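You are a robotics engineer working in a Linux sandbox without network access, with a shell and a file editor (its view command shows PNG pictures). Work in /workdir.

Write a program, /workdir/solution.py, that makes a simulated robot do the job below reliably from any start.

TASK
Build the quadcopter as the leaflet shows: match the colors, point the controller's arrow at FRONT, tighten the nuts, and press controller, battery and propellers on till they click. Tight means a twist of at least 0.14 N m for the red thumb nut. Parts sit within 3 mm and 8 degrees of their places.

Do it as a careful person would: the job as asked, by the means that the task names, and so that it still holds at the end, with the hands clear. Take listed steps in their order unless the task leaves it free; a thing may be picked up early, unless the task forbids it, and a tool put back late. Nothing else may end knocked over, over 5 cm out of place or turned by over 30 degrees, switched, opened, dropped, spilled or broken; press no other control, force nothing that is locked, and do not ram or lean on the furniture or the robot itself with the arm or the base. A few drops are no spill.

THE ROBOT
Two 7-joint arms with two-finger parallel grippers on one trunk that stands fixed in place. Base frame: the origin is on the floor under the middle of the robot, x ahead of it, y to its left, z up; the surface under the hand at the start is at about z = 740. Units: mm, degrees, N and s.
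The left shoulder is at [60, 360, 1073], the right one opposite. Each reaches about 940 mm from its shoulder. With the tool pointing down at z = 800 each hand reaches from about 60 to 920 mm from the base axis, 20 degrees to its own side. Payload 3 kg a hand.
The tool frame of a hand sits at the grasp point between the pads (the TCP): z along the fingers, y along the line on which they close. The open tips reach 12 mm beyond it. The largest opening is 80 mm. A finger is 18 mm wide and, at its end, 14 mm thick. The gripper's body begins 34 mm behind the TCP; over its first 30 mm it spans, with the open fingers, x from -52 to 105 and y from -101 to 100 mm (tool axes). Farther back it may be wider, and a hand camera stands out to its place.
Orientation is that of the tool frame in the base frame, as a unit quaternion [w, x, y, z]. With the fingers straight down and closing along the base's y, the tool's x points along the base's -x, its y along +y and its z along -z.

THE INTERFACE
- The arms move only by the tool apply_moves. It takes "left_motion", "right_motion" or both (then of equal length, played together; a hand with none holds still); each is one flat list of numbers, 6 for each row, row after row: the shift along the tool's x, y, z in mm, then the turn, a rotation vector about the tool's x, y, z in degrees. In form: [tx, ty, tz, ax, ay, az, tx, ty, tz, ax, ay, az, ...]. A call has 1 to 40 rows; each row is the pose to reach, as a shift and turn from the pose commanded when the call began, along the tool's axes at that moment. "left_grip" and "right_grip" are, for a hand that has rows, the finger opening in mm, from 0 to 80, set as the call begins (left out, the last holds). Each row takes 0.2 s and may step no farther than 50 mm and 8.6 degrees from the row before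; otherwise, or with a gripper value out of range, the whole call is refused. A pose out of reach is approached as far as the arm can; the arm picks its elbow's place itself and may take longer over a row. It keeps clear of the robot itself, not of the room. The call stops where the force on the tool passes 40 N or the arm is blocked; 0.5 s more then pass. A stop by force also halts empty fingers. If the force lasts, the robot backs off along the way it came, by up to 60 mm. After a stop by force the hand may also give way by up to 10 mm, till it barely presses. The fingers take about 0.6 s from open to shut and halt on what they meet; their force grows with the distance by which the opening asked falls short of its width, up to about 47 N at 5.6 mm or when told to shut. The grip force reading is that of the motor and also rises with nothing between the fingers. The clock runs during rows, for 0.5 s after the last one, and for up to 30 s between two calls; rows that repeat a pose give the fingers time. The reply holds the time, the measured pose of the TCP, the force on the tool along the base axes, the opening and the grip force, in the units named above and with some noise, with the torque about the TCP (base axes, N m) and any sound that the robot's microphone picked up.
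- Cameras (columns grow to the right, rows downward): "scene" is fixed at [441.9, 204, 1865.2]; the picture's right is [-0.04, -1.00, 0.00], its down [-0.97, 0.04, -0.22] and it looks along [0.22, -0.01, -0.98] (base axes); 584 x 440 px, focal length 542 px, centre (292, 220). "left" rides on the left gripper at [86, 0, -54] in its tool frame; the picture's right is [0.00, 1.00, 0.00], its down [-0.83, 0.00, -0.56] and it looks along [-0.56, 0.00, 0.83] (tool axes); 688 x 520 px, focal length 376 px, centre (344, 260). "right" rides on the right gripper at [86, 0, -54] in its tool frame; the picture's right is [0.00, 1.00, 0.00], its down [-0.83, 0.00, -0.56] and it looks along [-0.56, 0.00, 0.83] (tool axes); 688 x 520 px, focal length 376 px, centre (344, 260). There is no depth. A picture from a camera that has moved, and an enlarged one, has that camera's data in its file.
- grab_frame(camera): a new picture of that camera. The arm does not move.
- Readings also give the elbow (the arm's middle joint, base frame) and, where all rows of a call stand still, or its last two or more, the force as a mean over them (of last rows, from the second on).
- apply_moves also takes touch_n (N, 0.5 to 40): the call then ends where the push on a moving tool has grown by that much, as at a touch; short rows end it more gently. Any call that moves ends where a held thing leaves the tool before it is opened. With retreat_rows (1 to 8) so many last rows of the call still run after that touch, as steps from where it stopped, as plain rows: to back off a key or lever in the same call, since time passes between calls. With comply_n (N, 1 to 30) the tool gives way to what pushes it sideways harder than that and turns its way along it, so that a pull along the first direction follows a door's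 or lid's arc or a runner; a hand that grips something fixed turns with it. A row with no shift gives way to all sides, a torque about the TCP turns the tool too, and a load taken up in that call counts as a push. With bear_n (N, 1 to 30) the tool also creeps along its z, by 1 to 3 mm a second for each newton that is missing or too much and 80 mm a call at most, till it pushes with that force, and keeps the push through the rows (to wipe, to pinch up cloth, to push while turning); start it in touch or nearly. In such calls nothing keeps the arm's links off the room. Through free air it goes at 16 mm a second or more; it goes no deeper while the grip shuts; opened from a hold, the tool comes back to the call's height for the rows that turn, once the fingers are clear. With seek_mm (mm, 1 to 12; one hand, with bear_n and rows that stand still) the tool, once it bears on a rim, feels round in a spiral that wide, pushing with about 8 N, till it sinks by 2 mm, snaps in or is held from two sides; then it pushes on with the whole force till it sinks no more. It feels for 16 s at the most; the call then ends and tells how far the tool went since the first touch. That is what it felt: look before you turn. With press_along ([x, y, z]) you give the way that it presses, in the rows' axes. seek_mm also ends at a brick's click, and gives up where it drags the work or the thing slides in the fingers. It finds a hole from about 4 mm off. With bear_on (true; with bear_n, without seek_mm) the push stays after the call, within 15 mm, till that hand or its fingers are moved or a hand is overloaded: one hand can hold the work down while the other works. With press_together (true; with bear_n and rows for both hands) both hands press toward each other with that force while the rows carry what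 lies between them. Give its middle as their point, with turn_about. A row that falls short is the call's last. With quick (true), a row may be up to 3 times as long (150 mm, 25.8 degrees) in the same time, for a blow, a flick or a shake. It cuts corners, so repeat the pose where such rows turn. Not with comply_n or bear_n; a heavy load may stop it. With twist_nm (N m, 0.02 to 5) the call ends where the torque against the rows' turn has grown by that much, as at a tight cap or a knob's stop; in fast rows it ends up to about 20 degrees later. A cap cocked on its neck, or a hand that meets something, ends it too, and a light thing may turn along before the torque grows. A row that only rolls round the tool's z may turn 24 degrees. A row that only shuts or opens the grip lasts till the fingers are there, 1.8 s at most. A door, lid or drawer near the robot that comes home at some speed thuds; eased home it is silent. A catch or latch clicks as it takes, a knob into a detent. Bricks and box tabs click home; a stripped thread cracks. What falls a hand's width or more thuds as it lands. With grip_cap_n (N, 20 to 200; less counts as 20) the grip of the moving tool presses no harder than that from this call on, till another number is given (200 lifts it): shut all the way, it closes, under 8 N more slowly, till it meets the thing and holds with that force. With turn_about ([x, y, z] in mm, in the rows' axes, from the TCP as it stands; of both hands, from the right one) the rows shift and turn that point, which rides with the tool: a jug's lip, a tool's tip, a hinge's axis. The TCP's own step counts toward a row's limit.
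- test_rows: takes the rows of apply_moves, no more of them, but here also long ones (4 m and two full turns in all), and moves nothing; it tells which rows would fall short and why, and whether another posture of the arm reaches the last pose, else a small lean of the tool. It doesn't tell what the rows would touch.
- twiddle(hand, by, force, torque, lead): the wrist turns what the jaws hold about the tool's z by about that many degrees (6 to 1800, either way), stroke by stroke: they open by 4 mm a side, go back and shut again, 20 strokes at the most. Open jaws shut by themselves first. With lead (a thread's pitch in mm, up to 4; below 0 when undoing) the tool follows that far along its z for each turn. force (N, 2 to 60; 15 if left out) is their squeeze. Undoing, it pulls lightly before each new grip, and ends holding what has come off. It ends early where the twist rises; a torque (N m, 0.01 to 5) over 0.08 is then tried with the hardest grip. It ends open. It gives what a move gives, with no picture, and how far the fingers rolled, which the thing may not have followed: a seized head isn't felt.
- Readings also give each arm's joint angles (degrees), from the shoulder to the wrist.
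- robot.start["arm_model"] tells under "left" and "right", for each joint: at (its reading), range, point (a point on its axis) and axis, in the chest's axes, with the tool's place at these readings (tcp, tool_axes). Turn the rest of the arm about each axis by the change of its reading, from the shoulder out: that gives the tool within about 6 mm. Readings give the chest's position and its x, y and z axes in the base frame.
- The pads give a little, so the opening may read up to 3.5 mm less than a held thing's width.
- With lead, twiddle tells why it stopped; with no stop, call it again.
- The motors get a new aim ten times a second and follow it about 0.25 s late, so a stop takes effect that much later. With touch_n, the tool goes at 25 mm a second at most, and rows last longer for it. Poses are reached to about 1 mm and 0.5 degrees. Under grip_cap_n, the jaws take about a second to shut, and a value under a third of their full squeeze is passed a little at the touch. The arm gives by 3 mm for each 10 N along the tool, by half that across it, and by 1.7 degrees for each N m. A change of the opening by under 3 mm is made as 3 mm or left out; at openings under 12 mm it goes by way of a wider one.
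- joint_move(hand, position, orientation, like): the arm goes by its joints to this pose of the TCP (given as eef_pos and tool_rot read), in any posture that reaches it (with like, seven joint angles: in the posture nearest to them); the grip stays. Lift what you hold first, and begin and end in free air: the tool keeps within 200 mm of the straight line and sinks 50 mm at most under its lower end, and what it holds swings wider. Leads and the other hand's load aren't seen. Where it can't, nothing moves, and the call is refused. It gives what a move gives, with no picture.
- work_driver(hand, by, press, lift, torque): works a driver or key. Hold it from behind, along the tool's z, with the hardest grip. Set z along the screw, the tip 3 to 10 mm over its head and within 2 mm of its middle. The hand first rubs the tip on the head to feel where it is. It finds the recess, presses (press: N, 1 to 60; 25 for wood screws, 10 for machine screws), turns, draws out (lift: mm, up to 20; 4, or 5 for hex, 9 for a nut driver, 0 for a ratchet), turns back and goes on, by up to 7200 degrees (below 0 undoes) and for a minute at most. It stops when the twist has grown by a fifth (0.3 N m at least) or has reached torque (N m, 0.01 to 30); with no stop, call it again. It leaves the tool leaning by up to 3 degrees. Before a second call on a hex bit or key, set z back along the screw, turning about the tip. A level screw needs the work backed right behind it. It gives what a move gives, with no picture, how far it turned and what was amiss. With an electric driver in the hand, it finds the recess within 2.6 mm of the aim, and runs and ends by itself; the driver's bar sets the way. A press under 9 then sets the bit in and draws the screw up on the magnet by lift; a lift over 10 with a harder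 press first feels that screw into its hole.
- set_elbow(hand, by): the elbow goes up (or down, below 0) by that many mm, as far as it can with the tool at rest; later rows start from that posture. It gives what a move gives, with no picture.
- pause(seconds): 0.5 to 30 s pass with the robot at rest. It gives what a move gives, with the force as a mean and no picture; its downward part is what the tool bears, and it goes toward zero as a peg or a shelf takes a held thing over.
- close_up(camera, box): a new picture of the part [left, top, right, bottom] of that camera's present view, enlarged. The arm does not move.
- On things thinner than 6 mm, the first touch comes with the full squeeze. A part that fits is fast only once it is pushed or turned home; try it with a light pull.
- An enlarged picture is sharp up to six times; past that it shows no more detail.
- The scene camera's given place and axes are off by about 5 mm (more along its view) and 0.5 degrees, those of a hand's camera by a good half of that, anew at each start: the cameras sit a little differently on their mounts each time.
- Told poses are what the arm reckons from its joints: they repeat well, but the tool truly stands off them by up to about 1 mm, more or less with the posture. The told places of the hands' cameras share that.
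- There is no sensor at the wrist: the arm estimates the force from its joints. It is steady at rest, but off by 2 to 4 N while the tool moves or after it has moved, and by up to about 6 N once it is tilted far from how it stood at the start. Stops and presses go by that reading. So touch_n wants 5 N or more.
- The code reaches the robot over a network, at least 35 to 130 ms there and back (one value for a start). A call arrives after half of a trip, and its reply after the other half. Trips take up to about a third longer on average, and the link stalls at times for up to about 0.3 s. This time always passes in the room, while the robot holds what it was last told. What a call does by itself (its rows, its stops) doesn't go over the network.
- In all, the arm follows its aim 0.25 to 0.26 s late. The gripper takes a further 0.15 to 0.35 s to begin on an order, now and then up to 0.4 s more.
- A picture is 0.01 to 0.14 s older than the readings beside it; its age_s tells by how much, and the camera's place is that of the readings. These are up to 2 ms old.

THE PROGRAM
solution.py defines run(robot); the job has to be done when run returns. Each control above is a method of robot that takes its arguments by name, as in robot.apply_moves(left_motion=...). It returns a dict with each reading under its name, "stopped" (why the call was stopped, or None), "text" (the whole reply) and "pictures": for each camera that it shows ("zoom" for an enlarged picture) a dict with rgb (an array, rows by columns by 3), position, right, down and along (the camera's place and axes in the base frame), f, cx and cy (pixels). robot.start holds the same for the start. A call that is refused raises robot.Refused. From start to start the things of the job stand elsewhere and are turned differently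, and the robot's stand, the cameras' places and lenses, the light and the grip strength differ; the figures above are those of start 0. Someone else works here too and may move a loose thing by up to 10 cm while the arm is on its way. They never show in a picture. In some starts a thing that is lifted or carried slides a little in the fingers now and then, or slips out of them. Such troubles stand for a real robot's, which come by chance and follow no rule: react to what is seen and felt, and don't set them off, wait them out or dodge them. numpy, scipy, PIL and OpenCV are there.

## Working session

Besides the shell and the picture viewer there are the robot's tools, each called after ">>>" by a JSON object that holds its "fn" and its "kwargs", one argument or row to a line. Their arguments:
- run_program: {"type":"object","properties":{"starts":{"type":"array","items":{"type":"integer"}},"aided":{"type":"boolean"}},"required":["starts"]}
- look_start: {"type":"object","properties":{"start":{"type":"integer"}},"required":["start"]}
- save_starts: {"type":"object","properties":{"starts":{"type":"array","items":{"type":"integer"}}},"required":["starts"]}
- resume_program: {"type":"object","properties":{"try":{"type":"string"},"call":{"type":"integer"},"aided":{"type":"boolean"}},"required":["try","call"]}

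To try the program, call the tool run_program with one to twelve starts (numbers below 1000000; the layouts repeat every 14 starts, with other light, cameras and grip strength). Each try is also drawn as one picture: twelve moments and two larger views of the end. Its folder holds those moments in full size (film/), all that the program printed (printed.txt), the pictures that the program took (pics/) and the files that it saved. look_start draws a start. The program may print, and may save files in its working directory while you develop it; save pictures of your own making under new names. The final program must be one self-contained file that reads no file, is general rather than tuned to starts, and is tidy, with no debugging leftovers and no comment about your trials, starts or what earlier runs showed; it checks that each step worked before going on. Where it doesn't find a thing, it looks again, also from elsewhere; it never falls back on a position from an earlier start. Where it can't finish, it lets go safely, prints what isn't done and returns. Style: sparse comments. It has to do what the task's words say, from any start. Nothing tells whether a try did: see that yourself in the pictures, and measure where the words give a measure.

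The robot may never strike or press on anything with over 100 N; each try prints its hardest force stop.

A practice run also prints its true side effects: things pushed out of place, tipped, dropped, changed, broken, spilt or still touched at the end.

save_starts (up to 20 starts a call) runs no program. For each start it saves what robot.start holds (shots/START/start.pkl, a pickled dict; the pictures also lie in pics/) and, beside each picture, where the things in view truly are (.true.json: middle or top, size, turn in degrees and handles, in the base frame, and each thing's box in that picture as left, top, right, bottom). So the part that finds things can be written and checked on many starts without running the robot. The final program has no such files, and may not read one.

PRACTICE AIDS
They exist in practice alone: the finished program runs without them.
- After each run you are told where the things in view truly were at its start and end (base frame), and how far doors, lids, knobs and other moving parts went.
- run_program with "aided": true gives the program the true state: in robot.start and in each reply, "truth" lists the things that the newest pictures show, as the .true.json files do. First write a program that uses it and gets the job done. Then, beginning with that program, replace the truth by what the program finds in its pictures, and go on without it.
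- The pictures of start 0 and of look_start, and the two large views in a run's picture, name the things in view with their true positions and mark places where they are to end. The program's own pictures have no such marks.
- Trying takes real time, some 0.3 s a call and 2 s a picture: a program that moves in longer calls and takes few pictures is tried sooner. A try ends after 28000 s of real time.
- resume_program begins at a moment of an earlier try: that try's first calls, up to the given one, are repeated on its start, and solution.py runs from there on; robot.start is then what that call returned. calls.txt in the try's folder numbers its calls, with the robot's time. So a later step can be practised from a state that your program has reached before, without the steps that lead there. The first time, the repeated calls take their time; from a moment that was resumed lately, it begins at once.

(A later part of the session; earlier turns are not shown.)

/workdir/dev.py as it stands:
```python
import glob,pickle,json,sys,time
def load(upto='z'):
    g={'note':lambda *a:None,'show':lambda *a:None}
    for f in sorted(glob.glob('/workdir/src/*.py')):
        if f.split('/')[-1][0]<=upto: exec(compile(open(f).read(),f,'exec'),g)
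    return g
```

```bash
cd /workdir && cat src/g_plan.py
```

```text
SLACK = 5.0


class Relief:
    """The height of the table and of all that stands on it, widened by several margins.

    A bold relief leaves nothing to spare, and takes the things of unknown height to be low.
    """

    def __init__(self, table, bodies, bold=False):
        self.table, self.bold = table, bold
        ground = np.kron(table.z + (table.heights - table.z) / (1 + 2 * bold), np.ones((2, 2))).astype(np.float32)
        self.last = np.subtract(ground.shape, 1)
        drawn = np.zeros_like(ground)
        solids = [apply(body.T, corners) for body in bodies + table.boards for corners in body.shape.points]
        for P in sorted(solids, key=lambda P: P[:, 2].max()):
            cv2.fillConvexPoly(drawn, cv2.convexHull(self.cell(P)[:, ::-1].copy()), P[:, 2].max())
        disc = functools.partial(cv2.getStructuringElement, cv2.MORPH_ELLIPSE)
        self.maps = {mm: cv2.dilate(np.maximum(ground, drawn) - 1.2 * bold, disc((2 * int(mm / 1.5 - bold) + 1,) * 2))
                     for mm in (2, 5, 9)}

    def cell(self, P):
        return np.clip((P[..., :2] - Table.ORIGIN) * (2 / Table.CELL) + 0.5, 0, self.last).astype(np.int32)

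    def gaps(self, poses, points, *margins):
        """For each margin and pose, the least height of the points over the relief."""
        found = []
        for some in np.array_split(poses, len(poses) // 100 + 1):
            P = points @ some[:, :3, :3].transpose(0, 2, 1) + some[:, None, :3, 3]
            i = self.cell(P) @ np.int32([self.last[1] + 1, 1])
            found.append([(P[..., 2] - self.maps[margin].ravel()[i]).min(1) for margin in margins])
        return np.hstack(found)

    def bears(self, shape, T):
        """Whether a part can rest there, on one level and apart from other things."""
        P = apply(T, shape.cloud[::3])
        low = P[P[:, 2] < P[:, 2].min() + 4]
        level = np.abs(self.table.floor(low, -5) - P[:, 2].min()).max() < 3 and self.table.depth(low).min() > 12
        return level and self.gaps(T[None], shape.cloud[::3], 9)[0][0] > -1.5

    def spots(self, count):
        """Free, level places within easy reach."""
        P = np.dstack([self.table.xy, self.maps[2][::2, ::2]])
        free = (np.abs(P[..., 2] - self.table.floor(P, -3)) < 1.5) & (self.table.inset > 0)
        room = ndimage.distance_transform_edt(free) * Table.CELL
        far = np.hypot(P[..., 0] - 60, np.abs(P[..., 1]) - 360)
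        merit = np.minimum(room, 80) - 0.4 * np.maximum(far - 690, 0) - 100 * (room < 22)
        for _ in range(count):
            best = P[np.unravel_index(merit.argmax(), merit.shape)]
            merit[np.linalg.norm(P - best, axis=2) < 75] = -np.inf
            yield best


def box_points(boxes, step):
    found = []
    for box in boxes:
        ends = np.reshape(box, (3, 2))
        P = grid(*(np.linspace(a, b, int(np.ceil((b - a) / step)) + 1) for a, b in ends))
        found.append(P[(P[..., None] == ends).any((1, 2))])
    return np.concatenate(found)


def jaw_boxes(width, slack=SLACK):
    """The space that the fingers sweep as they close on that width."""
    shut, wide = gripper_boxes(width)[:6], gripper_boxes(width + 2 * slack)[:6]
    return np.where(np.arange(6) % 2, np.maximum(shut, wide), np.minimum(shut, wide))


@functools.lru_cache(maxsize=None)
def jaw_points(width):
    return box_points(jaw_boxes(width), 7)


PALM_POINTS = np.r_[box_points(gripper_boxes(0)[6:-1], 17), box_points([gripper_boxes(0)[-1], (-60, 60, -60, 60, -290, -170)], 40)]


def way_out(T, width, part, relief):
    """The direction along which the open fingers get away from a part with the most room."""
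    boxes = gripper_boxes(width + 2 * SLACK)

    def room(way):
        poses = np.array([shifted(T, s * way) for s in range(4, 50, 5)])
        P = np.concatenate([apply(inverse(S), part.cloud[::2]) for S in poses])[:, None]
        own = np.maximum(boxes[:, ::2] - P, P - boxes[:, 1::2]).max(2).min()
        return min(own, relief.gaps(poses, np.r_[jaw_points(width), PALM_POINTS], 2)[0].min(), 3)
    return max((unit(s * rising(T) - (1 - s) * T[:3, 2]) for s in (1, 0.5, 0)), key=room)


class Handling:
    """The ways to hold a kind of part, as tool poses in its frame, and to set it down.

    A pinch is a point, the closing axis, the width, the point's best depth between the pads, a cost and whether it
    serves for mounting. Stands are attitudes in which the part rests; from a lean it falls into the first of them.
    """

    def __init__(self, kind, pinches, stands=((0, 0),), leans=(), twins=(np.eye(4),)):
        self.kind, self.pinches, self.leans, self.twins = kind, pinches, leans, np.array(twins)
        self.stands = [turn(Y, pitch) @ turn(X, roll) for roll, pitch in stands]

    def grips(self):
        """Poses, widths, costs, whether they serve for mounting, and whether the part sits well within the pads."""
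        found = []
        for point, axis, width, best, cost, final in self.pinches:
            boxes = np.r_[jaw_boxes(width + 1), gripper_boxes(width)[6:] + [-3, 3] * 3] + [-0.7, 0.7, 0, 0, 0, 0.7]
            first = across(0.001 * Y - Z, axis)
            depths = {best - 3, best, min(best + 3, 10), 11} if best < 11 else {best}
            asides = (0, -5.5, 5.5) if self.kind.period < 360 and width < 22 else (0,)
            for y, a, depth, aside in itertools.product((axis, -axis), np.arange(0, 360, 7.5), depths, asides):
                z = turn(axis, a) @ first
                G = pose(point, np.c_[np.cross(y, z), y, z]) @ pose((aside, 0, -depth))
                P = apply(inverse(G), self.kind.shape.cloud)[:, None]
                if not ((P > boxes[:, ::2]) & (P < boxes[:, 1::2])).all(2).any():
                    effort = cost + 0.15 * abs(depth - best) + 0.5 * max(depth - 9, 0) + 0.3 * abs(aside)
                    found.append((G, width, effort, final, depth < 12 and not aside))
        return [np.array(column) for column in zip(*found)]

    def rate(self, poses, hands, relief, usable, mounting=False, least=0.9):
        """The cost of holding the part, for each hand, grip and pose; the fingers keep the least gap to the relief."""
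        G, width, _, final, _ = self.grips
        poses = np.array(poses)
        down, level = -poses[:, 2, :3] @ G[:, :3, 2].T, np.abs(poses[:, 2, :3] @ G[:, :3, 1].T)
        p, g = np.nonzero((down > (0.8 if mounting else 0.2)) & (level < 0.4) & usable & (final | (not mounting)))
        T = poses[p] @ G[g]
        reach = np.array([np.minimum(hand.margin(T), hand.margin(T + 50 * np.outer(np.r_[Z, 0], [0, 0, 0, 1])))
                          for hand in hands])
        cost = np.where(reach > -6, 0.06 * np.maximum(15 - reach, 0) + np.maximum(-reach, 0), np.inf)
        cost += np.maximum(-40 - np.outer([hand.side for hand in hands], T[:, 1, 3]), 0) / 150
        cost += (between(T[:, :3, 2], -Z) / (14 if mounting else 45)) ** 2
        cost += 1.2 * mounting * (self.kind in ARMS.values()) * (G[g, 0, 0] > 0)  # the motor would block the camera
        for w in set(width):
            i = np.flatnonzero((width[g] == w) & np.isfinite(cost).any(0))
            tight, loose = relief.gaps(T[i], jaw_points(w), 2, 5)
            cost[:, i] += np.where(tight < least, np.inf, 0.5 * np.maximum(2 - tight, 0) + 0.8 * (loose < 0.9) + (tight < 0.9))
            i = i[tight >= least]
            tight, loose = relief.gaps(T[i], PALM_POINTS, 5, 9)
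            cost[:, i] += np.where(tight < 1.2 + 2 * least, np.inf, 0.1 * np.clip(12 - loose, 0, 12))
        table = np.full((len(hands), len(G), len(poses)), np.inf)
        table[:, g, p] = cost
        return table

    def alike(self, T):
        return list(T @ self.twins)

    def stops(self, hands, relief, usable):
        """Ways to rest the part on the way: poses, the best of them to put it in, that cost, and that of taking it again."""
        shape = self.kind.shape

        def resting(R, spot, above):
            return pose(np.r_[(spot - R @ shape.middle)[:2], spot[2] + above - (shape.corners @ R[2]).min()], R)

        for spot, (k, stand), yaw in itertools.product(relief.spots(7), enumerate(self.stands), range(0, 360, 30)):
            R = turn(Z, yaw) @ stand
            spun = len(self.twins) > 4 and k == 0
            if (yaw == 0 or not spun) and relief.bears(shape, resting(R, spot, 0)):
                ways = [(T, float(k > 0)) for T in self.alike(resting(R, spot, 0))]
                ways += [(resting(R @ S[:3, :3] @ turn(axis, lean), spot, 1), 0.5 + lean / max(self.leans))
                         for lean in self.leans * (k == 0) for S in self.twins if S[2, 2] > 0 for axis in (X, Y, -X, -Y)]
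                poses, risk = zip(*ways)
                cost = self.rate(poses, hands, relief, usable)
                yield poses, (cost + risk).argmin(2), (cost + risk).min(2), cost[..., :len(self.twins)].min(2)


SPINS = [flat(yaw=a) for a in range(0, 360, 15)]
HALVES = [np.eye(4), flat(yaw=180)]
ARM_PINCHES = ([((x, 0, 28), Y, 17.8, 4, cost, x > -50) for x, cost in [(-42, 0), (-30, 0.4), (-58, 0.6), (-78, 1.5)]]
               + [((x, 0, 28), Z, 7.8, 6, cost, False) for x, cost in [(-30, 0.2), (-45, 0.5), (-65, 1.2), (-88, 2.5)]]
               + [((0, 0, 43), turn(Z, a) @ X, 27.6, 5, 0.3, False) for a in range(0, 180, 30)]
               + [((0, 0, 46), X, 27.6, 5, 0.9, False)]
               + [((0, 0, 8), turn(Z, a) @ X, 11.7, 7, 1, False) for a in range(0, 180, 30)])
PROPELLER_PINCHES = [((0, 0, 8), Y, 13.7, 7, 0, True), ((0, 0, 16.2), X, 13.7, 7, 1, False),
                     ((0, 0, 8.5), Z, 16.8, 7, 1, False), ((0, 0, 8.5), Z, 16.8, 14, 1, False)]
HANDLING = {handling.kind: handling for handling in [
    Handling(PLATE, [((0, 0, 29), axis, 15.8, 9, 0, True) for axis in (X, Y)]),
    *(Handling(kind, ARM_PINCHES, [(0, -14.4), (97, -4), (-97, -4)]) for kind in ARMS.values()),
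    Handling(CONTROLLER, [((0, 0, 7.5), axis, 39.4, 7, 0, True) for axis in (X, Y)] + [((0, 0, 6), Z, 11.8, 3, 0, False)],
             [(0, 0), (90, 0), (0, 90)], [25]),
    Handling(SPACER, [((0, 0, 15), Y, 12.9, 7, 0, True), ((0, 0, 10), Y, 12.9, 7, 0.4, True),
                      ((0, 0, 10), Z, 19.6, 7, 1, False), ((0, 0, 10), Z, 19.6, 14, 1, False)],
             [(0, 0), (90, 0)], [9], SPINS + [S @ pose((0, 0, 19.9), turn(X, 180)) for S in SPINS]),
    Handling(DECK, [((0, 0, 8), Y, 40.6, 9, 0, True)], twins=HALVES),
    Handling(NUT, [((0, 0, 15), Y, 21.5, 8, 0, True), ((0, 0, 10), Z, 19.8, 5, 1, False)], [(0, 0), (90, 0)], [15], SPINS),
    Handling(BATTERY, [((0, 0, 17), Y, 33.6, 6, 0, True), ((0, 0, 11.5), X, 69.5, 6, 1, False),
                       ((0, 0, 11.5), Z, 22.9, 3, 0, False)], [(0, 0), (90, 0)], [25], HALVES),
    *(Handling(kind, PROPELLER_PINCHES, [(0, 0), (90, 0)], [15, 30], HALVES) for kind in PROPELLERS.values())]}


class Plan:
    """One carry: the hand takes the part, lying at start, by the grip and brings it to goal."""

    def __init__(self, part, start, hand, grip, width, goal, final, cost):
        self.part, self.start, self.hand, self.grip, self.width = part, start, hand, grip, width
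        self.goal, self.final, self.cost, self.way = goal, final, cost, Z


def plan_carry(part, seats, hands, here, there, shunned=(), staged=True):
    """The first carry of the best way to bring a part to one of the seats or, with none, out of the way.

    The reliefs for taking it and for setting it down leave the part out.
    """
    handling = HANDLING[part.kind]
    G, width, effort, _, firm = handling.grips
    spins = heading(part.T[2, :3]) + np.arange(0, 1 + 10 * here.bold, 5) if part.kind.period < 90 else (0,)
    starts = np.array([T for a in spins for T in handling.alike(part.T @ flat(yaw=a))])
    take = handling.rate(starts, hands, here, firm | here.bold, least=0) + 4 * here.bold
    for tried in shunned:
        if tried.part.kind is part.kind and distance(tried.start, part.T) < 15:
            apart = np.linalg.norm((starts @ G[:, None] - tried.start @ tried.grip)[..., :3, :] * [20, 20, 20, 1], axis=(2, 3))
            take[hands.index(tried.hand)] += 2.0 * (apart < 14)
    usable = firm | np.isfinite(take).any((0, 2))
    goals = [T for S in seats or [part.T] for T in handling.alike(S) if T[2, 2] > 0 or not seats]
    mount = handling.rate(goals, hands, there, usable & bool(seats), True)
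    direct = mount.min(2)
    onward = direct if seats else np.zeros_like(direct)
    stops = list(handling.stops(hands, there, usable)) if staged and np.isfinite(take).any() else []
    for _ in range((3 if seats else 1) * bool(stops)):
        via = np.array([put + (again + effort + onward).min() + 3 for *_, put, again in stops])
        onward = via.min(0) if not seats else np.minimum(direct, via.min(0))
    onward = onward if stops else direct
    total = take + (effort + onward)[..., None]
    h, g, k = np.unravel_index(total.argmin(), total.shape)
    final, goal = onward[h, g] == direct[h, g], goals[mount[h, g].argmin()]
    if not final:
        poses, best, *_ = stops[via[:, h, g].argmin()]
        goal = poses[best[h, g]]
    return Plan(part, starts[k], hands[h], G[g], width[g], goal, final, total[h, g, k])


def building_sites(plate, hands, relief, bare):
    """Poses for the plate with their costs: room for the arms all round, in reach of both hands.

    The relief holds all the other parts; bare leaves out the arms, which will be gone.
    """
    table, sites = relief.table, []
    arms = np.concatenate([apply(arm_seat(a), ARMS[BLUE].shape.corners[::3]) for a in CORNERS])
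    motors = np.array([arm_seat(a)[:3, 3] for a in CORNERS])
    places = [plate.T] + [flat(x, y, table.z, a) for x, y, a in grid(np.arange(600, 800, 10), np.arange(-160, 161, 16), range(0, 90, 15))]
    places = np.array(places)
    feet = motors @ places[:, :3, :3].transpose(0, 2, 1) + places[:, None, :3, 3]
    far = np.array([np.linalg.norm((feet - hand.shoulder)[..., :2], axis=2) for hand in hands])
    cost = ((np.maximum(far - 770, 0) / 60) ** 2).sum((0, 2)) + (np.maximum(far.min(0) - 790, 0) / 10).sum(1)
    cost += np.maximum(30 - table.depth(feet).min(1), 0) / 8
    clear = np.minimum(bare.gaps(places, arms, 9)[0], relief.gaps(places, plate.shape.cloud[::9], 9)[0]) > -2
    roomy = bare.gaps(places, arms * [1.15, 1.15, 1], 9)[0] > -2
    cost += 1.0 * ~roomy + 0.7 * (relief.gaps(places, arms, 9)[0] < -2) + np.where(clear & (table.depth(feet).min(1) > 14), 0, np.inf)
    return places, cost


def arm_seat(corner):
    return flat(*around(MOTOR, corner), 0, corner)


def spinning(hand, seat):
    """The pose over a nut's seat from which the hand can roll farthest, and how far."""
    poses = np.array([pose(seat[:3, 3] + 23 * Z, turn(Z, -a) @ DOWN) for a in range(0, 360, 6)])
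    free = np.tile(hand.margin(poses) > 2, 2)
    runs = [np.append(free[i:i + 48], False).argmin() for i in range(len(poses))]
    return poses[np.argmax(runs)], 6 * (max(runs) - 1)


def plan_brace(seats, arms, hands, reliefs):
    """A grip on a motor that leaves the other hand free to spin over nuts, and which of the seats these are."""
    best = np.inf, None, None
    ranges = [np.array([spinning(hand.other, seat)[1] for seat in seats]) for hand in hands]
    for arm, relief in zip(arms, reliefs):
        handling = HANDLING[arm.kind]
        G, width, effort, *_ = handling.grips
        cost = handling.rate([arm.T], hands, relief, width > 25)[..., 0] + effort
        for h, g in np.argwhere(np.isfinite(cost)):
            P = apply(arm.T @ G[g], PALM_POINTS) - np.array(seats)[:, None, :3, 3]
            room = (np.linalg.norm(P[..., :2], axis=2) - np.where(P[..., 2] > 45, 107, 60)).min(1)
            free = (room > 12) & (ranges[h] > 120)
            if free.any():
                crossing = max(-hands[h].side * (P[free, :, 1].mean() - 60 * hands[h].side), 0) / 40
                total = cost[h, g] + crossing + max(45 - room[free].min(), 0) / 8 - 1.5 * free.sum() - ranges[h][free].min() / 100
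                best = min(best, (total, Plan(arm, arm.T, hands[h], G[g], width[g], arm.T, False, total), free), key=lambda b: b[0])
    return best[1:]
```

```bash
cd /workdir
cat off.py x/dev.py x/full.py x/all.py res.py; for s in 71 73 74 77 79 80 81 83; do echo == $s; grep -n TROUBLE runs/028_start$s/dev.txt | cut -c1-160; done
```

```text
"""offline access to checkpoints: g, job = off.load('runs/020_start17', call or None)"""
import os
os.environ['OMP_NUM_THREADS'] = os.environ['OPENBLAS_NUM_THREADS'] = '1'
import pickle, glob, re, dev, numpy as np
np.set_printoptions(suppress=True, linewidth=200, precision=2)
g = dev.load()
g.setdefault('note', lambda *a: None); g.setdefault('show', lambda *a: None)
def cks(run): return sorted(int(re.search(r'ck(\d+)', f).group(1)) for f in glob.glob(run + '/ck*.pkl'))
def load(run, call=None):
    c = cks(run); call = c[-1] if call is None else (c[0] if call == 0 else max(k for k in c if k <= call))
    class U(pickle.Unpickler):
        def persistent_load(self, p):
            return {'robot': lambda: None, 'kind': lambda: g['KINDS'][p[1]], 'shape': lambda: g['KINDS'][p[1]].shape, 'reply': lambda: {}, 'class': lambda: g[p[1]]}[p[0]]()
    return U(open(f'{run}/ck{call}.pkl', 'rb')).load()
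def why(job, part):
    H = g['HANDLING'][part.kind]; G, width, _, final, _ = H.grips; relief = job.relief(part)
    poses = np.array(H.alike(part.T))
    down, level = -poses[:, 2, :3] @ G[:, :3, 2].T, np.abs(poses[:, 2, :3] @ G[:, :3, 1].T)
    p, k = np.nonzero((down > 0.2) & (level < 0.4)); T = poses[p] @ G[k]
    reach = np.max([h.margin(T) for h in job.hands], 0)
    for w in sorted(set(width)):
        i = np.flatnonzero(width[k] == w)
        if len(i):
            jaw = relief.gaps(T[i], g['jaw_points'](w), 2)[0]; palm = relief.gaps(T[i], g['PALM_POINTS'], 5)[0]; r = reach[i] > 0
            print(f'   w{w} n{len(i)} reach {r.sum()} (best {reach[i].max():.0f}) jaw {(jaw > .9).sum()} palm {(palm > 3).sum()} r&j {(r & (jaw > .9)).sum()} r&p {(r & (palm > 3)).sum()} all {(r & (jaw > .9) & (palm > 3)).sum()}; best jaw in reach {jaw[r].max(initial=-99):.1f}')
def picture(job, path, *without):
    import cv2
    m = job.relief(*without).maps[2] - job.table.z
    im = cv2.applyColorMap(np.clip(np.sqrt(np.maximum(m, 0)) * 16, 0, 255).astype(np.uint8), cv2.COLORMAP_TURBO)
    im[np.kron(job.table.inset, np.ones((2, 2))) < 0] //= 2
    cv2.imwrite(path, im[::-1, ::-1][40:-20])
import json
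from PIL import Image
def pics(run):
    """call number -> picture file, from calls.txt"""
    calls = [int(l.split()[0]) for l in open(run + '/calls.txt') if 'grab_frame' in l or 'close_up' in l]
    files = sorted(glob.glob(run + '/pics/*.png'), key=lambda f: int(os.path.basename(f).split('_')[0]))
    files = [f for f in files if not os.path.basename(f).startswith('000_')]
    return dict(zip(calls[::-1], files[::-1]))
def tools(run, upto):
    """both hands' poses and widths after a call, from trace.txt"""
    out = {}
    for l in open(run + '/trace.txt'):
        if int(l.split()[0]) > upto: break
        m = re.search(r"-> \[(.*?)\] yaw (\S+) lean \[(.*?)\] w (\S+)", l)
        if m:
            R = g['twist'](np.r_[0, 0, 0, [float(v) for v in m[3].split()], 0])[:3, :3] @ g['turn'](g['Z'], float(m[2])) @ g['DOWN']
            out['left' if 'left' in l[:l.index('->')] else 'right'] = g['pose']([float(v) for v in m[1].split(',')], R), float(m[4])
    return out
def view(run, job, call):
    f = pics(run)[call]; j = json.load(open(f[:-3] + 'json'))
    name = re.search(r"'camera': '(\w+)'", [l for l in open(run + '/trace.txt') if l.startswith(f'{call} ')][0])[1]
    for h in job.hands: h.T, h.width = tools(run, call).get(h.name, (h.T, h.width))
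    return job.hands[name == 'right'].view(dict(rgb=np.array(Image.open(f).convert('RGB')), f=j['f'], cx=j['cx'], cy=j['cy']))
def draw(views, bodies, path, crop=None, scale=1, others=()):
    import cv2
    ims = []
    for v in views:
        im = cv2.resize(np.clip(v.rgb * 0.95, 0, 255).astype(np.uint8)[..., ::-1], None, fx=scale, fy=scale, interpolation=cv2.INTER_CUBIC)
        for b in bodies:
            c = g['Contour'](b, v, list(bodies) + list(others), 1)
            for u in c.uv if c.count else []: cv2.circle(im, tuple(np.rint((u + 0.5) * scale - 0.5).astype(int).tolist()), int(scale > 1.5), (0, 255, 255), -1)
        if crop:
            x, y = (np.clip(v.project(bodies[0].middle), crop, v.size - crop) * scale).astype(int); r = int(crop * scale)
            im = im[y - r:y + r, x - r:x + r]
        ims.append(im)
    H = min(i.shape[0] for i in ims)
    cv2.imwrite(path, np.hstack([i[:H] for i in ims]))
import pickle, time, os, io
np.set_printoptions(suppress=True, linewidth=200)
LOG = open('dev.txt', 'w')
STATE = dict(calls=0, t=0, n=0, t0=time.time(), hard=0)

class Done(Exception): pass

class Counting:
    def __init__(self, robot): self.__dict__['r'] = robot
    def __getattr__(self, k):
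        v = getattr(self.r, k)
        if k in ('start', 'Refused'): return v
        def f(**a):
            out = v(**a)
            STATE['calls'] += 1
            STATE['t'] = out.get('time_s', STATE['t'])
            trace(k, a, out)
            return out
        return f

TRACE = open('trace.txt', 'w')
def trace(k, a, out):
    h = 'left' if 'left_motion' in a or a.get('hand') == 'left' else 'right'
    arg = {n: (f"{len(v)//6}rows" if n.endswith('motion') else v) for n, v in a.items()}
    line = f"{STATE['calls']} {STATE['t']:.1f} {k} {arg}"
    if h + '_eef_pos' in out and k != 'pause':
        w, *xyz = out[h + '_tool_rot']; lean, yaw = leaning(Rotation.from_quat([*xyz, w]).as_matrix())
        line += f" -> {out[h+'_eef_pos']} yaw {yaw:.1f} lean {np.degrees(lean[:2]).round(1)} w {out[h+'_width']} F {out[h+'_force']} q {np.round(out[h+'_joint angles']).astype(int).tolist()} {out['stopped'] or ''}"
    print(line, file=TRACE, flush=True)

class Pk(pickle.Pickler):
    def persistent_id(self, o):
        if isinstance(o, Counting): return ('robot', 0)
        if isinstance(o, Kind) and o in KINDS: return ('kind', KINDS.index(o))
        if isinstance(o, type) and globals().get(o.__name__) is o and o.__module__ == Kind.__module__: return ('class', o.__name__)
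        if isinstance(o, Shape):
            for i, k in enumerate(KINDS):
                if k.shape is o: return ('shape', i)
        if isinstance(o, dict) and 'text' in o: return ('reply', 0)

def load_state(path, robot):
    class U(pickle.Unpickler):
        def persistent_load(self, p):
            return dict(robot=lambda: robot, kind=lambda: KINDS[p[1]], shape=lambda: KINDS[p[1]].shape, reply=lambda: robot.start)[p[0]]() if p[0] != 'class' else globals()[p[1]]
    job = U(open(path, 'rb')).load()
    STATE['calls'] = int(path.split('ck')[-1][:-4])
    for h in job.hands: h.read(robot.start)
    for b in job.frame + job.loose: b.T = pose(b.T[:3, 3], Rotation.from_matrix(b.T[:3, :3]).as_matrix())
    return job

def note(*a):
    if a[0] == 'CHECK':
        a[1].hands[0].rest()
        a[1].first_views = []
        with open(f"ck{STATE['calls']}.pkl", 'wb') as f: Pk(f).dump(a[1])
        if STATE.get('until') and STATE['until'](a[1]): raise Done()
        return
    if a[0] == 'STEP':
        STATE['step'] = 35.8 - STATE.get('step', 23.9)
        return
    if a[0] == 'SAID':
        x = [l for l in said(a[1]) if 'changed by as much' not in l and 'truth' not in l and 'stops so far' not in l]
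        if not x: return
        a = ('   said', x)
    if a[0] == 'TEST':
        if 'every row is in reach' in a[1]: return
        a = ('   test', a[1][:5] + a[1][a[1].find('('):][:140].replace('(1 is at the shoulder)', ''))
    if a[0] == '   ' and not STATE.get('verbose'): return
    print(f"[{STATE['calls']} {STATE['t']:.0f}s {time.time()-STATE['t0']:.0f} c{time.process_time():.0f}]", *a, file=LOG, flush=True)

def show(tag, views, bodies, others):
    ims = []
    for v in views:
        im = np.clip(v.rgb * 0.95, 0, 255).astype(np.uint8)[..., ::-1].copy()
        for b in bodies:
            c = Contour(b, v, list(bodies) + list(others), 1)
            for u in c.uv if c.count else []:
                im[int(round(u[1])), int(round(u[0]))] = (255, 0, 255) if b is bodies[-1] else (0, 255, 255)
        ims.append(cv2.copyMakeBorder(im, 0, 540 - im.shape[0], 0, 0, 0) if im.shape[0] < 540 else im[:540])
    cv2.imwrite(f"s{STATE['calls']:04d}_{tag}.jpg", np.hstack(ims), [cv2.IMWRITE_JPEG_QUALITY, 93])

def said(reply):
    usual = ('time_s', 'left_eef', 'left_tool', 'left_force', 'left_mean', 'left_wrist', 'left_width', 'left_grasp', 'left_joint', 'left_elbow', 'left joints', 'chest')
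    return [l[:150] for l in reply['text'].replace('right', 'left').split('\n') if not l.startswith(usual)]
_run = run
def run(robot):
    import traceback, resource
    STATE['until'] = UNTIL
    try: _run(Counting(robot))
    except Done: pass
    except Exception: note(traceback.format_exc())
    note('END mem', resource.getrusage(resource.RUSAGE_SELF).ru_maxrss // 1024)
UNTIL = None
"""res.py RUN CALL [until expr on job] [extra.py]: builds solution.py to go on from a checkpoint"""
import sys, os
run, call = sys.argv[1], int(sys.argv[2]); until = sys.argv[3] if len(sys.argv) > 3 else 'False'
assert os.path.exists(f'{run}/ck{call}.pkl'), sorted(f for f in os.listdir(run) if f.startswith('ck'))
open('x/_res.py', 'w').write(f'''_Job = Job
def _make(robot):
    return load_state('/workdir/{run}/ck{call}.pkl', robot)
_src = run
def _resumed(robot):
    job = _make(robot)
    STATE['first'] = STATE['calls']
    job.build()
    job.let_go()
    for hand in job.hands: job.park(hand)
    print('undone', job.undone())
run = _resumed
UNTIL = lambda job: {until}
''')
os.system('python3 build.py x/dev.py x/_res.py ' + ' '.join(sys.argv[4:]) + ' x/full.py')
== 71
162:[441 662s 1140 c117] TROUBLE the fingers met something on their way to the nut
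== 73
70:[237 418s 734 c100] TROUBLE the right hand was stopped: it fell short
80:[301 540s 892 c106] TROUBLE the right hand was stopped: it fell short
84:[321 576s 937 c106] TROUBLE the right hand was stopped: it fell short
321:[947 1575s 3913 c160] TROUBLE the left hand was stopped: stopped in row 8 (left hand): the held thing left the tool; the commanded pose is now the measured 
== 74
49:[174 334s 608 c85] TROUBLE the right hand was stopped: it fell short
113:[407 756s 1150 c131] TROUBLE the spacer is not in the fingers as it should be
399:[1165 2000s 4960 c220] TROUBLE no way was found to take the blue propeller
402:[1198 2044s 5013 c223] TROUBLE no way was found to take the blue propeller
405:[1232 2106s 5074 c227] TROUBLE no way was found to take the blue propeller
408:[1266 2159s 5129 c230] TROUBLE no way was found to take the blue propeller
426:[1336 2262s 5280 c240] TROUBLE no way was found to take the blue propeller
429:[1371 2325s 5347 c243] TROUBLE no way was found to take the blue propeller
432:[1403 2374s 5397 c246] TROUBLE no way was found to take the blue propeller
435:[1435 2415s 5435 c249] TROUBLE no way was found to take the blue propeller
438:[1467 2474s 5483 c253] TROUBLE no way was found to take the blue propeller
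441:[1499 2524s 5528 c256] TROUBLE no way was found to take the blue propeller
444:[1530 2564s 5566 c259] TROUBLE no way was found to take the blue propeller
== 77
95:[281 467s 797 c102] TROUBLE the spacer is not in the fingers as it should be
332:[903 1506s 3928 c173] TROUBLE the right hand was stopped: it fell short
== 79
== 80
173:[487 748s 1189 c124] TROUBLE the nut slipped out of the fingers
199:[582 902s 1406 c156] TROUBLE no way was found to take the nut
202:[614 963s 1488 c181] TROUBLE no way was found to take the nut
205:[646 1026s 1572 c206] TROUBLE no way was found to take the nut
208:[680 1108s 1667 c231] TROUBLE no way was found to take the nut
211:[713 1180s 1751 c256] TROUBLE no way was found to take the nut
214:[746 1243s 1825 c280] TROUBLE no way was found to take the nut
== 81
135:[374 597s 1001 c131] TROUBLE the spacer slipped out of the fingers
346:[977 1692s 4289 c232] TROUBLE the battery slipped out of the fingers
446:[1201 2044s 4903 c296] TROUBLE the blue propeller slipped out of the fingers
== 83
301:[808 1360s 3792 c139] TROUBLE the left hand was stopped: stopped in row 7 (left hand): the held thing left the tool; the commanded pose is now the measured 
```

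```bash
cd /workdir && sed -n 385,430p runs/028_start74/dev.txt | cut -c1-220; echo; sed -n 165,204p runs/028_start80/dev.txt | cut -c1-220; ls runs/028_start74 | tail -30 | tr '\n' ' '; ls runs/028_start80 | tr '\n' ' '
```

```text
[1135 1957s 4867 c217] plan orange propeller right 1.9 True [ 788. -261.  756.] 0 13.7 tilts 0 0
[1140 1968s 4877 c217]   pick orange propeller 1.0 [-0.5 -0.3  0.3  0.   0.   0.1]
[1143 1973s 4882 c217]   grip 12.9 13.7 [-0.   0.7  0.1  0.1  0.2 -0.1]
[1145 1975s 4886 c217]   holds 0.88 [-0.  -0.1 -1.1  0.   0.3 -0.1]
[1149 1980s 4897 c217]   reg [0.66] [0.79] [-0.6  0.7 -0.7 -0.1  0.1  0.2]
[1149 1980s 4897 c217]   hold [ 0.1  0.  -0.   0.  -0.1  0.1]
[1153 1982s 4904 c218]   reg [0.65, 0.72] [0.83, 0.48] [ 0.1  0.2 -0.1  0.   0.1 -0. ]
[1153 1982s 4904 c218]   hold [ 0.   0.   0.  -0.   0.1 -0. ]
[1157 1988s 4918 c218]   in [ 0.18  0.04  1.31 -0.28 -0.15  0.22] [-0.9  0.7  4. ]
[1158 1990s 4930 c218]   press 15 [0.44 0.85 0.81] [-2.4 -1.2 14.2] 
[1159 1992s 4944 c218]    said ['heard: snap']
[1159 1992s 4944 c218]   press 30 [ 0.94  1.45 -0.19] [-7.7 -6.6 30.4] snap
[1164 1997s 4958 c219]   reg [0.73, 0.73] [0.94, 0.49] [-0.8  0.2 -0.1  0.1 -0.1 -1.1]
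[1164 1997s 4958 c219]   check 0.7 [-0.1 -0.1 -0. ] 0.7
[1165 2000s 4960 c220] TROUBLE no way was found to take the blue propeller
[1197 2040s 5009 c221]   reg [0.71, 0.69] [] [ 0.5  2.6  0.   0.3 -0.   0.1]
[1197 2040s 5010 c223] survey [('blue pro', 0.77, 180), ('blue pro', 0.77, 179)] []
[1198 2044s 5013 c223] TROUBLE no way was found to take the blue propeller
[1231 2102s 5070 c225]   reg [0.68, 0.77] [] [-0.3 -2.6  0.1  0.   0.1  0. ]
[1231 2102s 5071 c226] survey [('blue pro', 0.76, 179), ('blue pro', 0.78, 179)] []
[1232 2106s 5074 c227] TROUBLE no way was found to take the blue propeller
[1265 2154s 5125 c229]   reg [0.74, 0.72] [] [ 0.7  1.8 -0.1  0.  -0.1 -0. ]
[1265 2154s 5126 c230] survey [('blue pro', 0.78, 180), ('blue pro', 0.77, 180)] []
[1266 2159s 5129 c230] TROUBLE no way was found to take the blue propeller
[1296 2195s 5171 c232]   reg [0.72, 0.7] [] [-0.7  0.6  0.4  0.   0.1  0. ]
[1296 2195s 5174 c236] survey [('blue pro', 0.77, 180), ('blue pro', 0.61, 0)] []
[1304 2216s 5192 c236] examine blue propeller [ 782. -145.  757.] [(array([ 782., -146.,  756.]), 0.92, 0)]
[1305 2218s 5194 c237] plan blue propeller right 2.6 True [ 782. -146.  756.] 0 13.7 tilts 0 0
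[1308 2225s 5199 c237]    said ['left hand out of reach, approached as far as the arm can: row 1']
[1310 2225s 5200 c237]   pick blue propeller 0.94 [-0.6 -0.6  0.2  0.   0.   0.1]
[1313 2231s 5206 c237]   grip 12.9 13.7 [ 0.4  0.2 -0.1  0.3  0.1 -0. ]
[1315 2232s 5210 c237]   holds 0.87 [ 0.1 -0.2 -1.1 -0.1  0.2 -0. ]
[1321 2245s 5232 c238]   reg [0.71] [0.87] [ 0.7 -2.3 -0.2 -0.2 -0.4 -0.2]
[1321 2245s 5232 c238]   hold [-0.3 -0.   0.3 -0.  -0.1  0.1]
[1325 2247s 5239 c239]   reg [0.75, 0.64] [0.84, 0.76] [ 0.1 -0.2  0.2 -0.1  0.  -0.1]
[1325 2247s 5239 c239]   hold [ 1.  -0.  -0.6 -0.3 -0.5 -0.1]
[1329 2253s 5255 c239]   in [-0.1   0.11  1.19 -0.31 -0.28 -0.27] [-1.7 -1.   4.9]
[1330 2256s 5266 c239]    said ['heard: snap']
[1330 2256s 5266 c239]   press 15 [-0.11 -0.25 -0.2 ] [-5.2 -3.5 14.6] snap
[1335 2260s 5279 c240]   reg [0.74, 0.63] [0.89, 0.68] [ 0.1  0.3 -0.2  0.   0.1  0.1]
[1335 2260s 5279 c240]   check 0.77 [-0. -0. -0.] 0.5
[1336 2262s 5280 c240] TROUBLE no way was found to take the blue propeller
[1370 2321s 5343 c242]   reg [0.68, 0.75] [] [-0.8 -0.4 -0.   0.1  0.2  0.2]
[1370 2321s 5344 c243] survey [('blue pro', 0.78, 179)] []
[1371 2325s 5347 c243] TROUBLE no way was found to take the blue propeller
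[1402 2371s 5394 c245]   reg [0.75, 0.72] [] [ 0.7  2.6  0.   0.2 -0.  -0. ]

[470 723s 1162 c122]   in [-0.38  0.52  5.76 -0.05 -0.15 -0.  ] [ 2.4 -0.9  0.4]
[474 726s 1168 c123]   reg [0.74, 0.76] [0.8, 0.67] [-0.  -0.2  0.2  0.  -0.  -0.3]
[474 726s 1168 c123]   check 0.75 [0.5 0.2 5.8] 0.3
[475 728s 1170 c124] plan nut right 0.0 True [ 676. -385.  757.] 0 21.5 tilts 0 0
[480 737s 1178 c124]   pick nut 0.73 [ 0.6 -0.6  0.1  0.  -0.  -0. ]
[483 743s 1182 c124]   grip 21.2 21.5 [-0.3 -0.   0.  -0.1 -0.   0.1]
[485 744s 1185 c124]   holds 0.69 [ 0.6 -0.1 -0.2 -0.   0.1 -0. ]
[487 748s 1189 c124]    said ['stopped in row 14 (left hand): the held thing left the tool; the commanded pose is now the measured one']
[487 748s 1189 c124] TROUBLE the nut slipped out of the fingers
[520 806s 1248 c125]   reg [0.75, 0.74] [] [-0.1  0.   0.3  0.1 -0.   0.1]
[520 806s 1252 c128] survey [('nut', 0.66, 178)] []
[521 810s 1257 c129] plan nut right 0.0 True [ 730. -382.  757.] 0 21.5 tilts 0 0
[527 823s 1267 c129]   pick nut 0.73 [-0.1 -0.1  0.2  0.  -0.  -0. ]
[530 830s 1273 c129]   grip 20.6 21.5 [-0.3 -0.2 -0.7 -0.1 -0.1 -0.2]
[532 831s 1277 c129]   holds 0.69 [-1.3  0.1 -0.4  0.  -0.6 -0. ]
[540 850s 1305 c130]   reg [0.79] [0.83] [ 0.3  0.9 -0.9  0.3 -0.  -0. ]
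[540 850s 1305 c130]   hold [-0.3  0.  -0.3  0.  -0.4 -0. ]
[544 852s 1311 c131]   reg [0.79, 0.73] [0.6, 0.61] [-0.1 -0.3  0.2 -0.1 -0.  -0.1]
[544 852s 1311 c131]   hold [ 1.1  0.1  1.2  0.3  2.  -0. ]
[547 856s 1318 c131]   in [-0.78  0.05  6.09 -0.12  0.05  0.  ] [-1.7 -1.8  1. ]
[551 859s 1325 c132]   reg [0.81, 0.73] [0.65, 0.8] [-0.3  0.3 -0.1  0.   0.2 -0.2]
[551 859s 1325 c132]   check 0.74 [0.1 0.1 5.8] 0.2
[552 861s 1326 c132] plan nut right 0.0 True [ 680. -436.  757.] 0 21.5 tilts 0 0
[558 872s 1335 c132]   pick nut 0.72 [-0.7 -0.5  0.   0.  -0.  -0. ]
[561 878s 1341 c132]   grip 20.9 21.5 [ 0.2  0.5 -0.5 -0.  -0.2  0.4]
[563 879s 1343 c132]   holds 0.64 [-0.5  0.1 -0.3  0.  -0.  -0. ]
[568 890s 1358 c133]    said ['left hand out of reach, approached as far as the arm can: row 1']
[570 890s 1359 c133]   reg [0.8] [0.75] [ 0.2 -0.1  0.2 -0.2 -0.  -0.1]
[570 890s 1359 c133]   hold [ 0.1  0.   0.1  0.1 -0.1 -0. ]
[574 892s 1365 c134]   reg [0.82, 0.71] [0.7, 0.44] [ 0.  -0.2 -0.2 -0.   0.   0. ]
[574 892s 1365 c134]   hold [ 0.7  0.1  0.6  0.3  0.6 -0. ]
[577 897s 1373 c134]   in [ 0.03 -0.3   6.37 -0.09  0.04  0.  ] [-0.2 -1.9  2.2]
[581 900s 1381 c135]   reg [0.77, 0.74] [0.76, 0.5] [-0.2  0.  -0.3  0.  -0.1  0.1]
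[581 900s 1381 c135]   check 0.66 [-0.2 -0.2  6.4] 0.2
[582 902s 1406 c156] TROUBLE no way was found to take the nut
[613 959s 1457 c157]   reg [0.71, 0.7] [] [-0.3  0.2 -0.4  0.   0.   0. ]
[613 959s 1459 c159] survey [('nut', 0.68, 179)] []
[614 963s 1488 c181] TROUBLE no way was found to take the nut
[645 1022s 1538 c182]   reg [0.73, 0.73] [] [ 0.7 -0.9  0.6 -0.   0.   0. ]
[645 1022s 1540 c184] survey [('nut', 0.68, 179)] []
s1153_reg.jpg s1164_reg.jpg s1197_reg.jpg s1197_survey.jpg s1231_reg.jpg s1231_survey.jpg s1265_reg.jpg s1265_survey.jpg s1296_reg.jpg s1296_survey.jpg s1304_exam.jpg s1310_pick.jpg s1315_holds.jpg s1321_reg.jpg s1325_reg.jpg s1335_reg.jpg s1370_reg.jpg s1370_survey.jpg s1402_reg.jpg s1402_survey.jpg s1434_reg.jpg s1434_survey.jpg s1466_reg.jpg s1466_survey.jpg s1498_reg.jpg s1498_survey.jpg s1529_reg.jpg s1529_survey.jpg solution.py trace.txt calls.txt ck125.pkl ck145.pkl ck152.pkl ck179.pkl ck197.pkl ck204.pkl ck225.pkl ck236.pkl ck265.pkl ck299.pkl ck31.pkl ck326.pkl ck353.pkl ck380.pkl ck39.pkl ck418.pkl ck450.pkl ck475.pkl ck492.pkl ck521.pkl ck552.pkl ck57.pkl ck582.pkl ck587.pkl ck614.pkl ck617.pkl ck64.pkl ck646.pkl ck649.pkl ck680.pkl ck683.pkl ck713.pkl ck716.pkl ck746.pkl ck749.pkl ck97.pkl dev.txt film film.png pics printed.txt s0030_survey.jpg s0038_exam.jpg s0043_pick.jpg s0048_holds.jpg s0052_holds.jpg s0063_exam.jpg s0070_pick.jpg s0075_holds.jpg s0083_reg.jpg s0088_reg.jpg s0096_reg.jpg s0103_pick.jpg s0108_holds.jpg s0112_reg.jpg s0116_reg.jpg s0124_reg.jpg s0130_pick.jpg s0135_holds.jpg s0140_holds.jpg s0151_exam.jpg s0156_pick.jpg s0161_holds.jpg s0166_reg.jpg s0170_reg.jpg s0178_reg.jpg s0183_pick.jpg s0188_holds.jpg s0192_holds.jpg s0203_exam.jpg s0208_pick.jpg s0213_holds.jpg s0220_holds.jpg s0235_exam.jpg s0241_pick.jpg s0246_holds.jpg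 s0252_reg.jpg s0256_reg.jpg s0264_reg.jpg s0272_pick.jpg s0277_holds.jpg s0283_reg.jpg s0287_reg.jpg s0298_reg.jpg s0304_pick.jpg s0309_holds.jpg s0313_reg.jpg s0317_reg.jpg s0325_reg.jpg s0330_pick.jpg s0335_holds.jpg s0340_reg.jpg s0344_reg.jpg s0352_reg.jpg s0357_pick.jpg s0362_holds.jpg s0367_reg.jpg s0371_reg.jpg s0379_reg.jpg s0385_pick.jpg s0390_holds.jpg s0395_reg.jpg s0399_reg.jpg s0409_reg.jpg s0417_reg.jpg s0425_pick.jpg s0430_holds.jpg s0437_reg.jpg s0441_reg.jpg s0449_reg.jpg s0454_pick.jpg s0459_holds.jpg s0463_reg.jpg s0467_reg.jpg s0474_reg.jpg s0480_pick.jpg s0485_holds.jpg s0520_reg.jpg s0520_survey.jpg s0527_pick.jpg s0532_holds.jpg s0540_reg.jpg s0544_reg.jpg s0551_reg.jpg s0558_pick.jpg s0563_holds.jpg s0570_reg.jpg s0574_reg.jpg s0581_reg.jpg s0613_reg.jpg s0613_survey.jpg s0645_reg.jpg s0645_survey.jpg s0679_reg.jpg s0679_survey.jpg s0712_reg.jpg s0712_survey.jpg s0745_reg.jpg s0745_survey.jpg solution.py trace.txt 
```

```bash
cd /workdir && for p in "73 237" "73 301" "73 321" "74 174" "77 903"; do set -- $p; echo == $p; grep -E "^($(($2-4))|$(($2-3))|$(($2-2))|$(($2-1))|$2) " runs/028_start$1/trace.txt | cut -c1-260; done
```

```text
== 73 237
233 404.7 test_rows {'left_motion': '22rows'}
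234 410.0 apply_moves {'left_motion': '23rows', 'left_grip': 80.0} -> [593.7, 312.4, 947.1] yaw -79.1 lean [-35.6  -2.9] w 80.0 F [-0.7, 0.7, 0.5] q [8, 10, -12, 128, 49, 54, -117] 
235 410.0 test_rows {'right_motion': '28rows'}
236 416.5 apply_moves {'right_motion': '29rows'} -> [576.7, 68.2, 907.4] yaw 133.9 lean [-5.4 -5.4] w 17.2 F [-1.3, 0.6, -0.1] q [24, 33, 19, 98, -23, 52, -78] 
237 417.6 pause {'seconds': 0.5}
== 73 301
297 530.4 apply_moves {'left_motion': '34rows', 'left_grip': 80.0} -> [606.7, 376.3, 972.2] yaw -24.7 lean [-31.4 -10. ] w 80.0 F [-1.0, 1.5, 0.9] q [10, 7, -20, 128, 48, 51, -67] 
298 533.5 apply_moves {'left_motion': '13rows'} -> [592.5, 311.0, 948.1] yaw -79.0 lean [-35.4  -2.7] w 80.0 F [-0.2, -0.2, 0.3] q [10, 10, -14, 128, 49, 54, -116] 
299 533.5 test_rows {'right_motion': '23rows'}
300 539.1 apply_moves {'right_motion': '24rows'} -> [584.6, 66.4, 907.3] yaw -46.4 lean [-0.2 -0.1] w 17.2 F [-0.7, 0.5, -1.1] q [43, 33, -4, 97, 3, 51, 84] 
301 540.1 pause {'seconds': 0.5}
== 73 321
317 567.5 apply_moves {'right_motion': '5rows'} -> [600.3, 144.1, 869.8] yaw 149.4 lean [ -7.6 -11.7] w 39.2 F [0.3, 0.5, 0.3] q [31, 48, 20, 80, -35, 56, -85] 
318 568.6 pause {'seconds': 0.5}
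319 568.6 test_rows {'right_motion': '29rows'}
320 575.3 apply_moves {'right_motion': '30rows'} -> [643.4, -578.8, 1044.0] yaw 0.2 lean [-0.2  0.2] w 39.2 F [-0.6, 1.5, 0.2] q [-13, 14, -8, 104, 2, 62, -22] 
321 576.3 pause {'seconds': 0.5}
== 74 174
170 321.4 test_rows {'left_motion': '22rows'}
171 326.8 apply_moves {'left_motion': '23rows', 'left_grip': 80.0} -> [600.7, 308.8, 948.5] yaw -79.0 lean [-35.3  -3.3] w 80.0 F [-0.5, -0.4, -1.8] q [0, 10, -4, 127, 48, 52, -116] 
172 326.8 test_rows {'right_motion': '26rows'}
173 333.0 apply_moves {'right_motion': '27rows'} -> [586.1, 67.6, 911.9] yaw 134.4 lean [-0.6 -0.2] w 17.2 F [0.3, 0.9, 0.2] q [26, 34, 15, 96, -11, 52, -88] 
174 334.2 pause {'seconds': 0.5}
== 77 903
899 1501.5 apply_moves {'right_motion': '1rows'} -> [607.5, -44.6, 817.4] yaw 158.0 lean [0.1 0.1] w 20.8 F [-2.1, 3.4, -2.7] q [31, 35, -1, 108, 1, 36, -129] 
900 1503.1 apply_moves {'right_motion': '1rows', 'right_grip': 31.8} -> [607.5, -44.7, 817.5] yaw 158.0 lean [0.  0.1] w 31.8 F [-2.9, -0.7, -2.4] q [31, 35, -1, 108, 1, 37, -129] 
901 1504.6 apply_moves {'right_motion': '5rows'} -> [606.8, -45.3, 866.7] yaw 157.5 lean [0.  0.1] w 31.8 F [-2.0, -1.4, -1.1] q [30, 30, -1, 109, 1, 41, -128] 
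902 1505.4 apply_moves {'right_motion': '2rows'} -> [606.8, -45.4, 866.8] yaw 157.5 lean [0.  0.1] w 31.8 F [-1.9, -1.4, -1.0] q [30, 30, -1, 109, 1, 41, -128] 
903 1506.4 pause {'seconds': 0.5}
```

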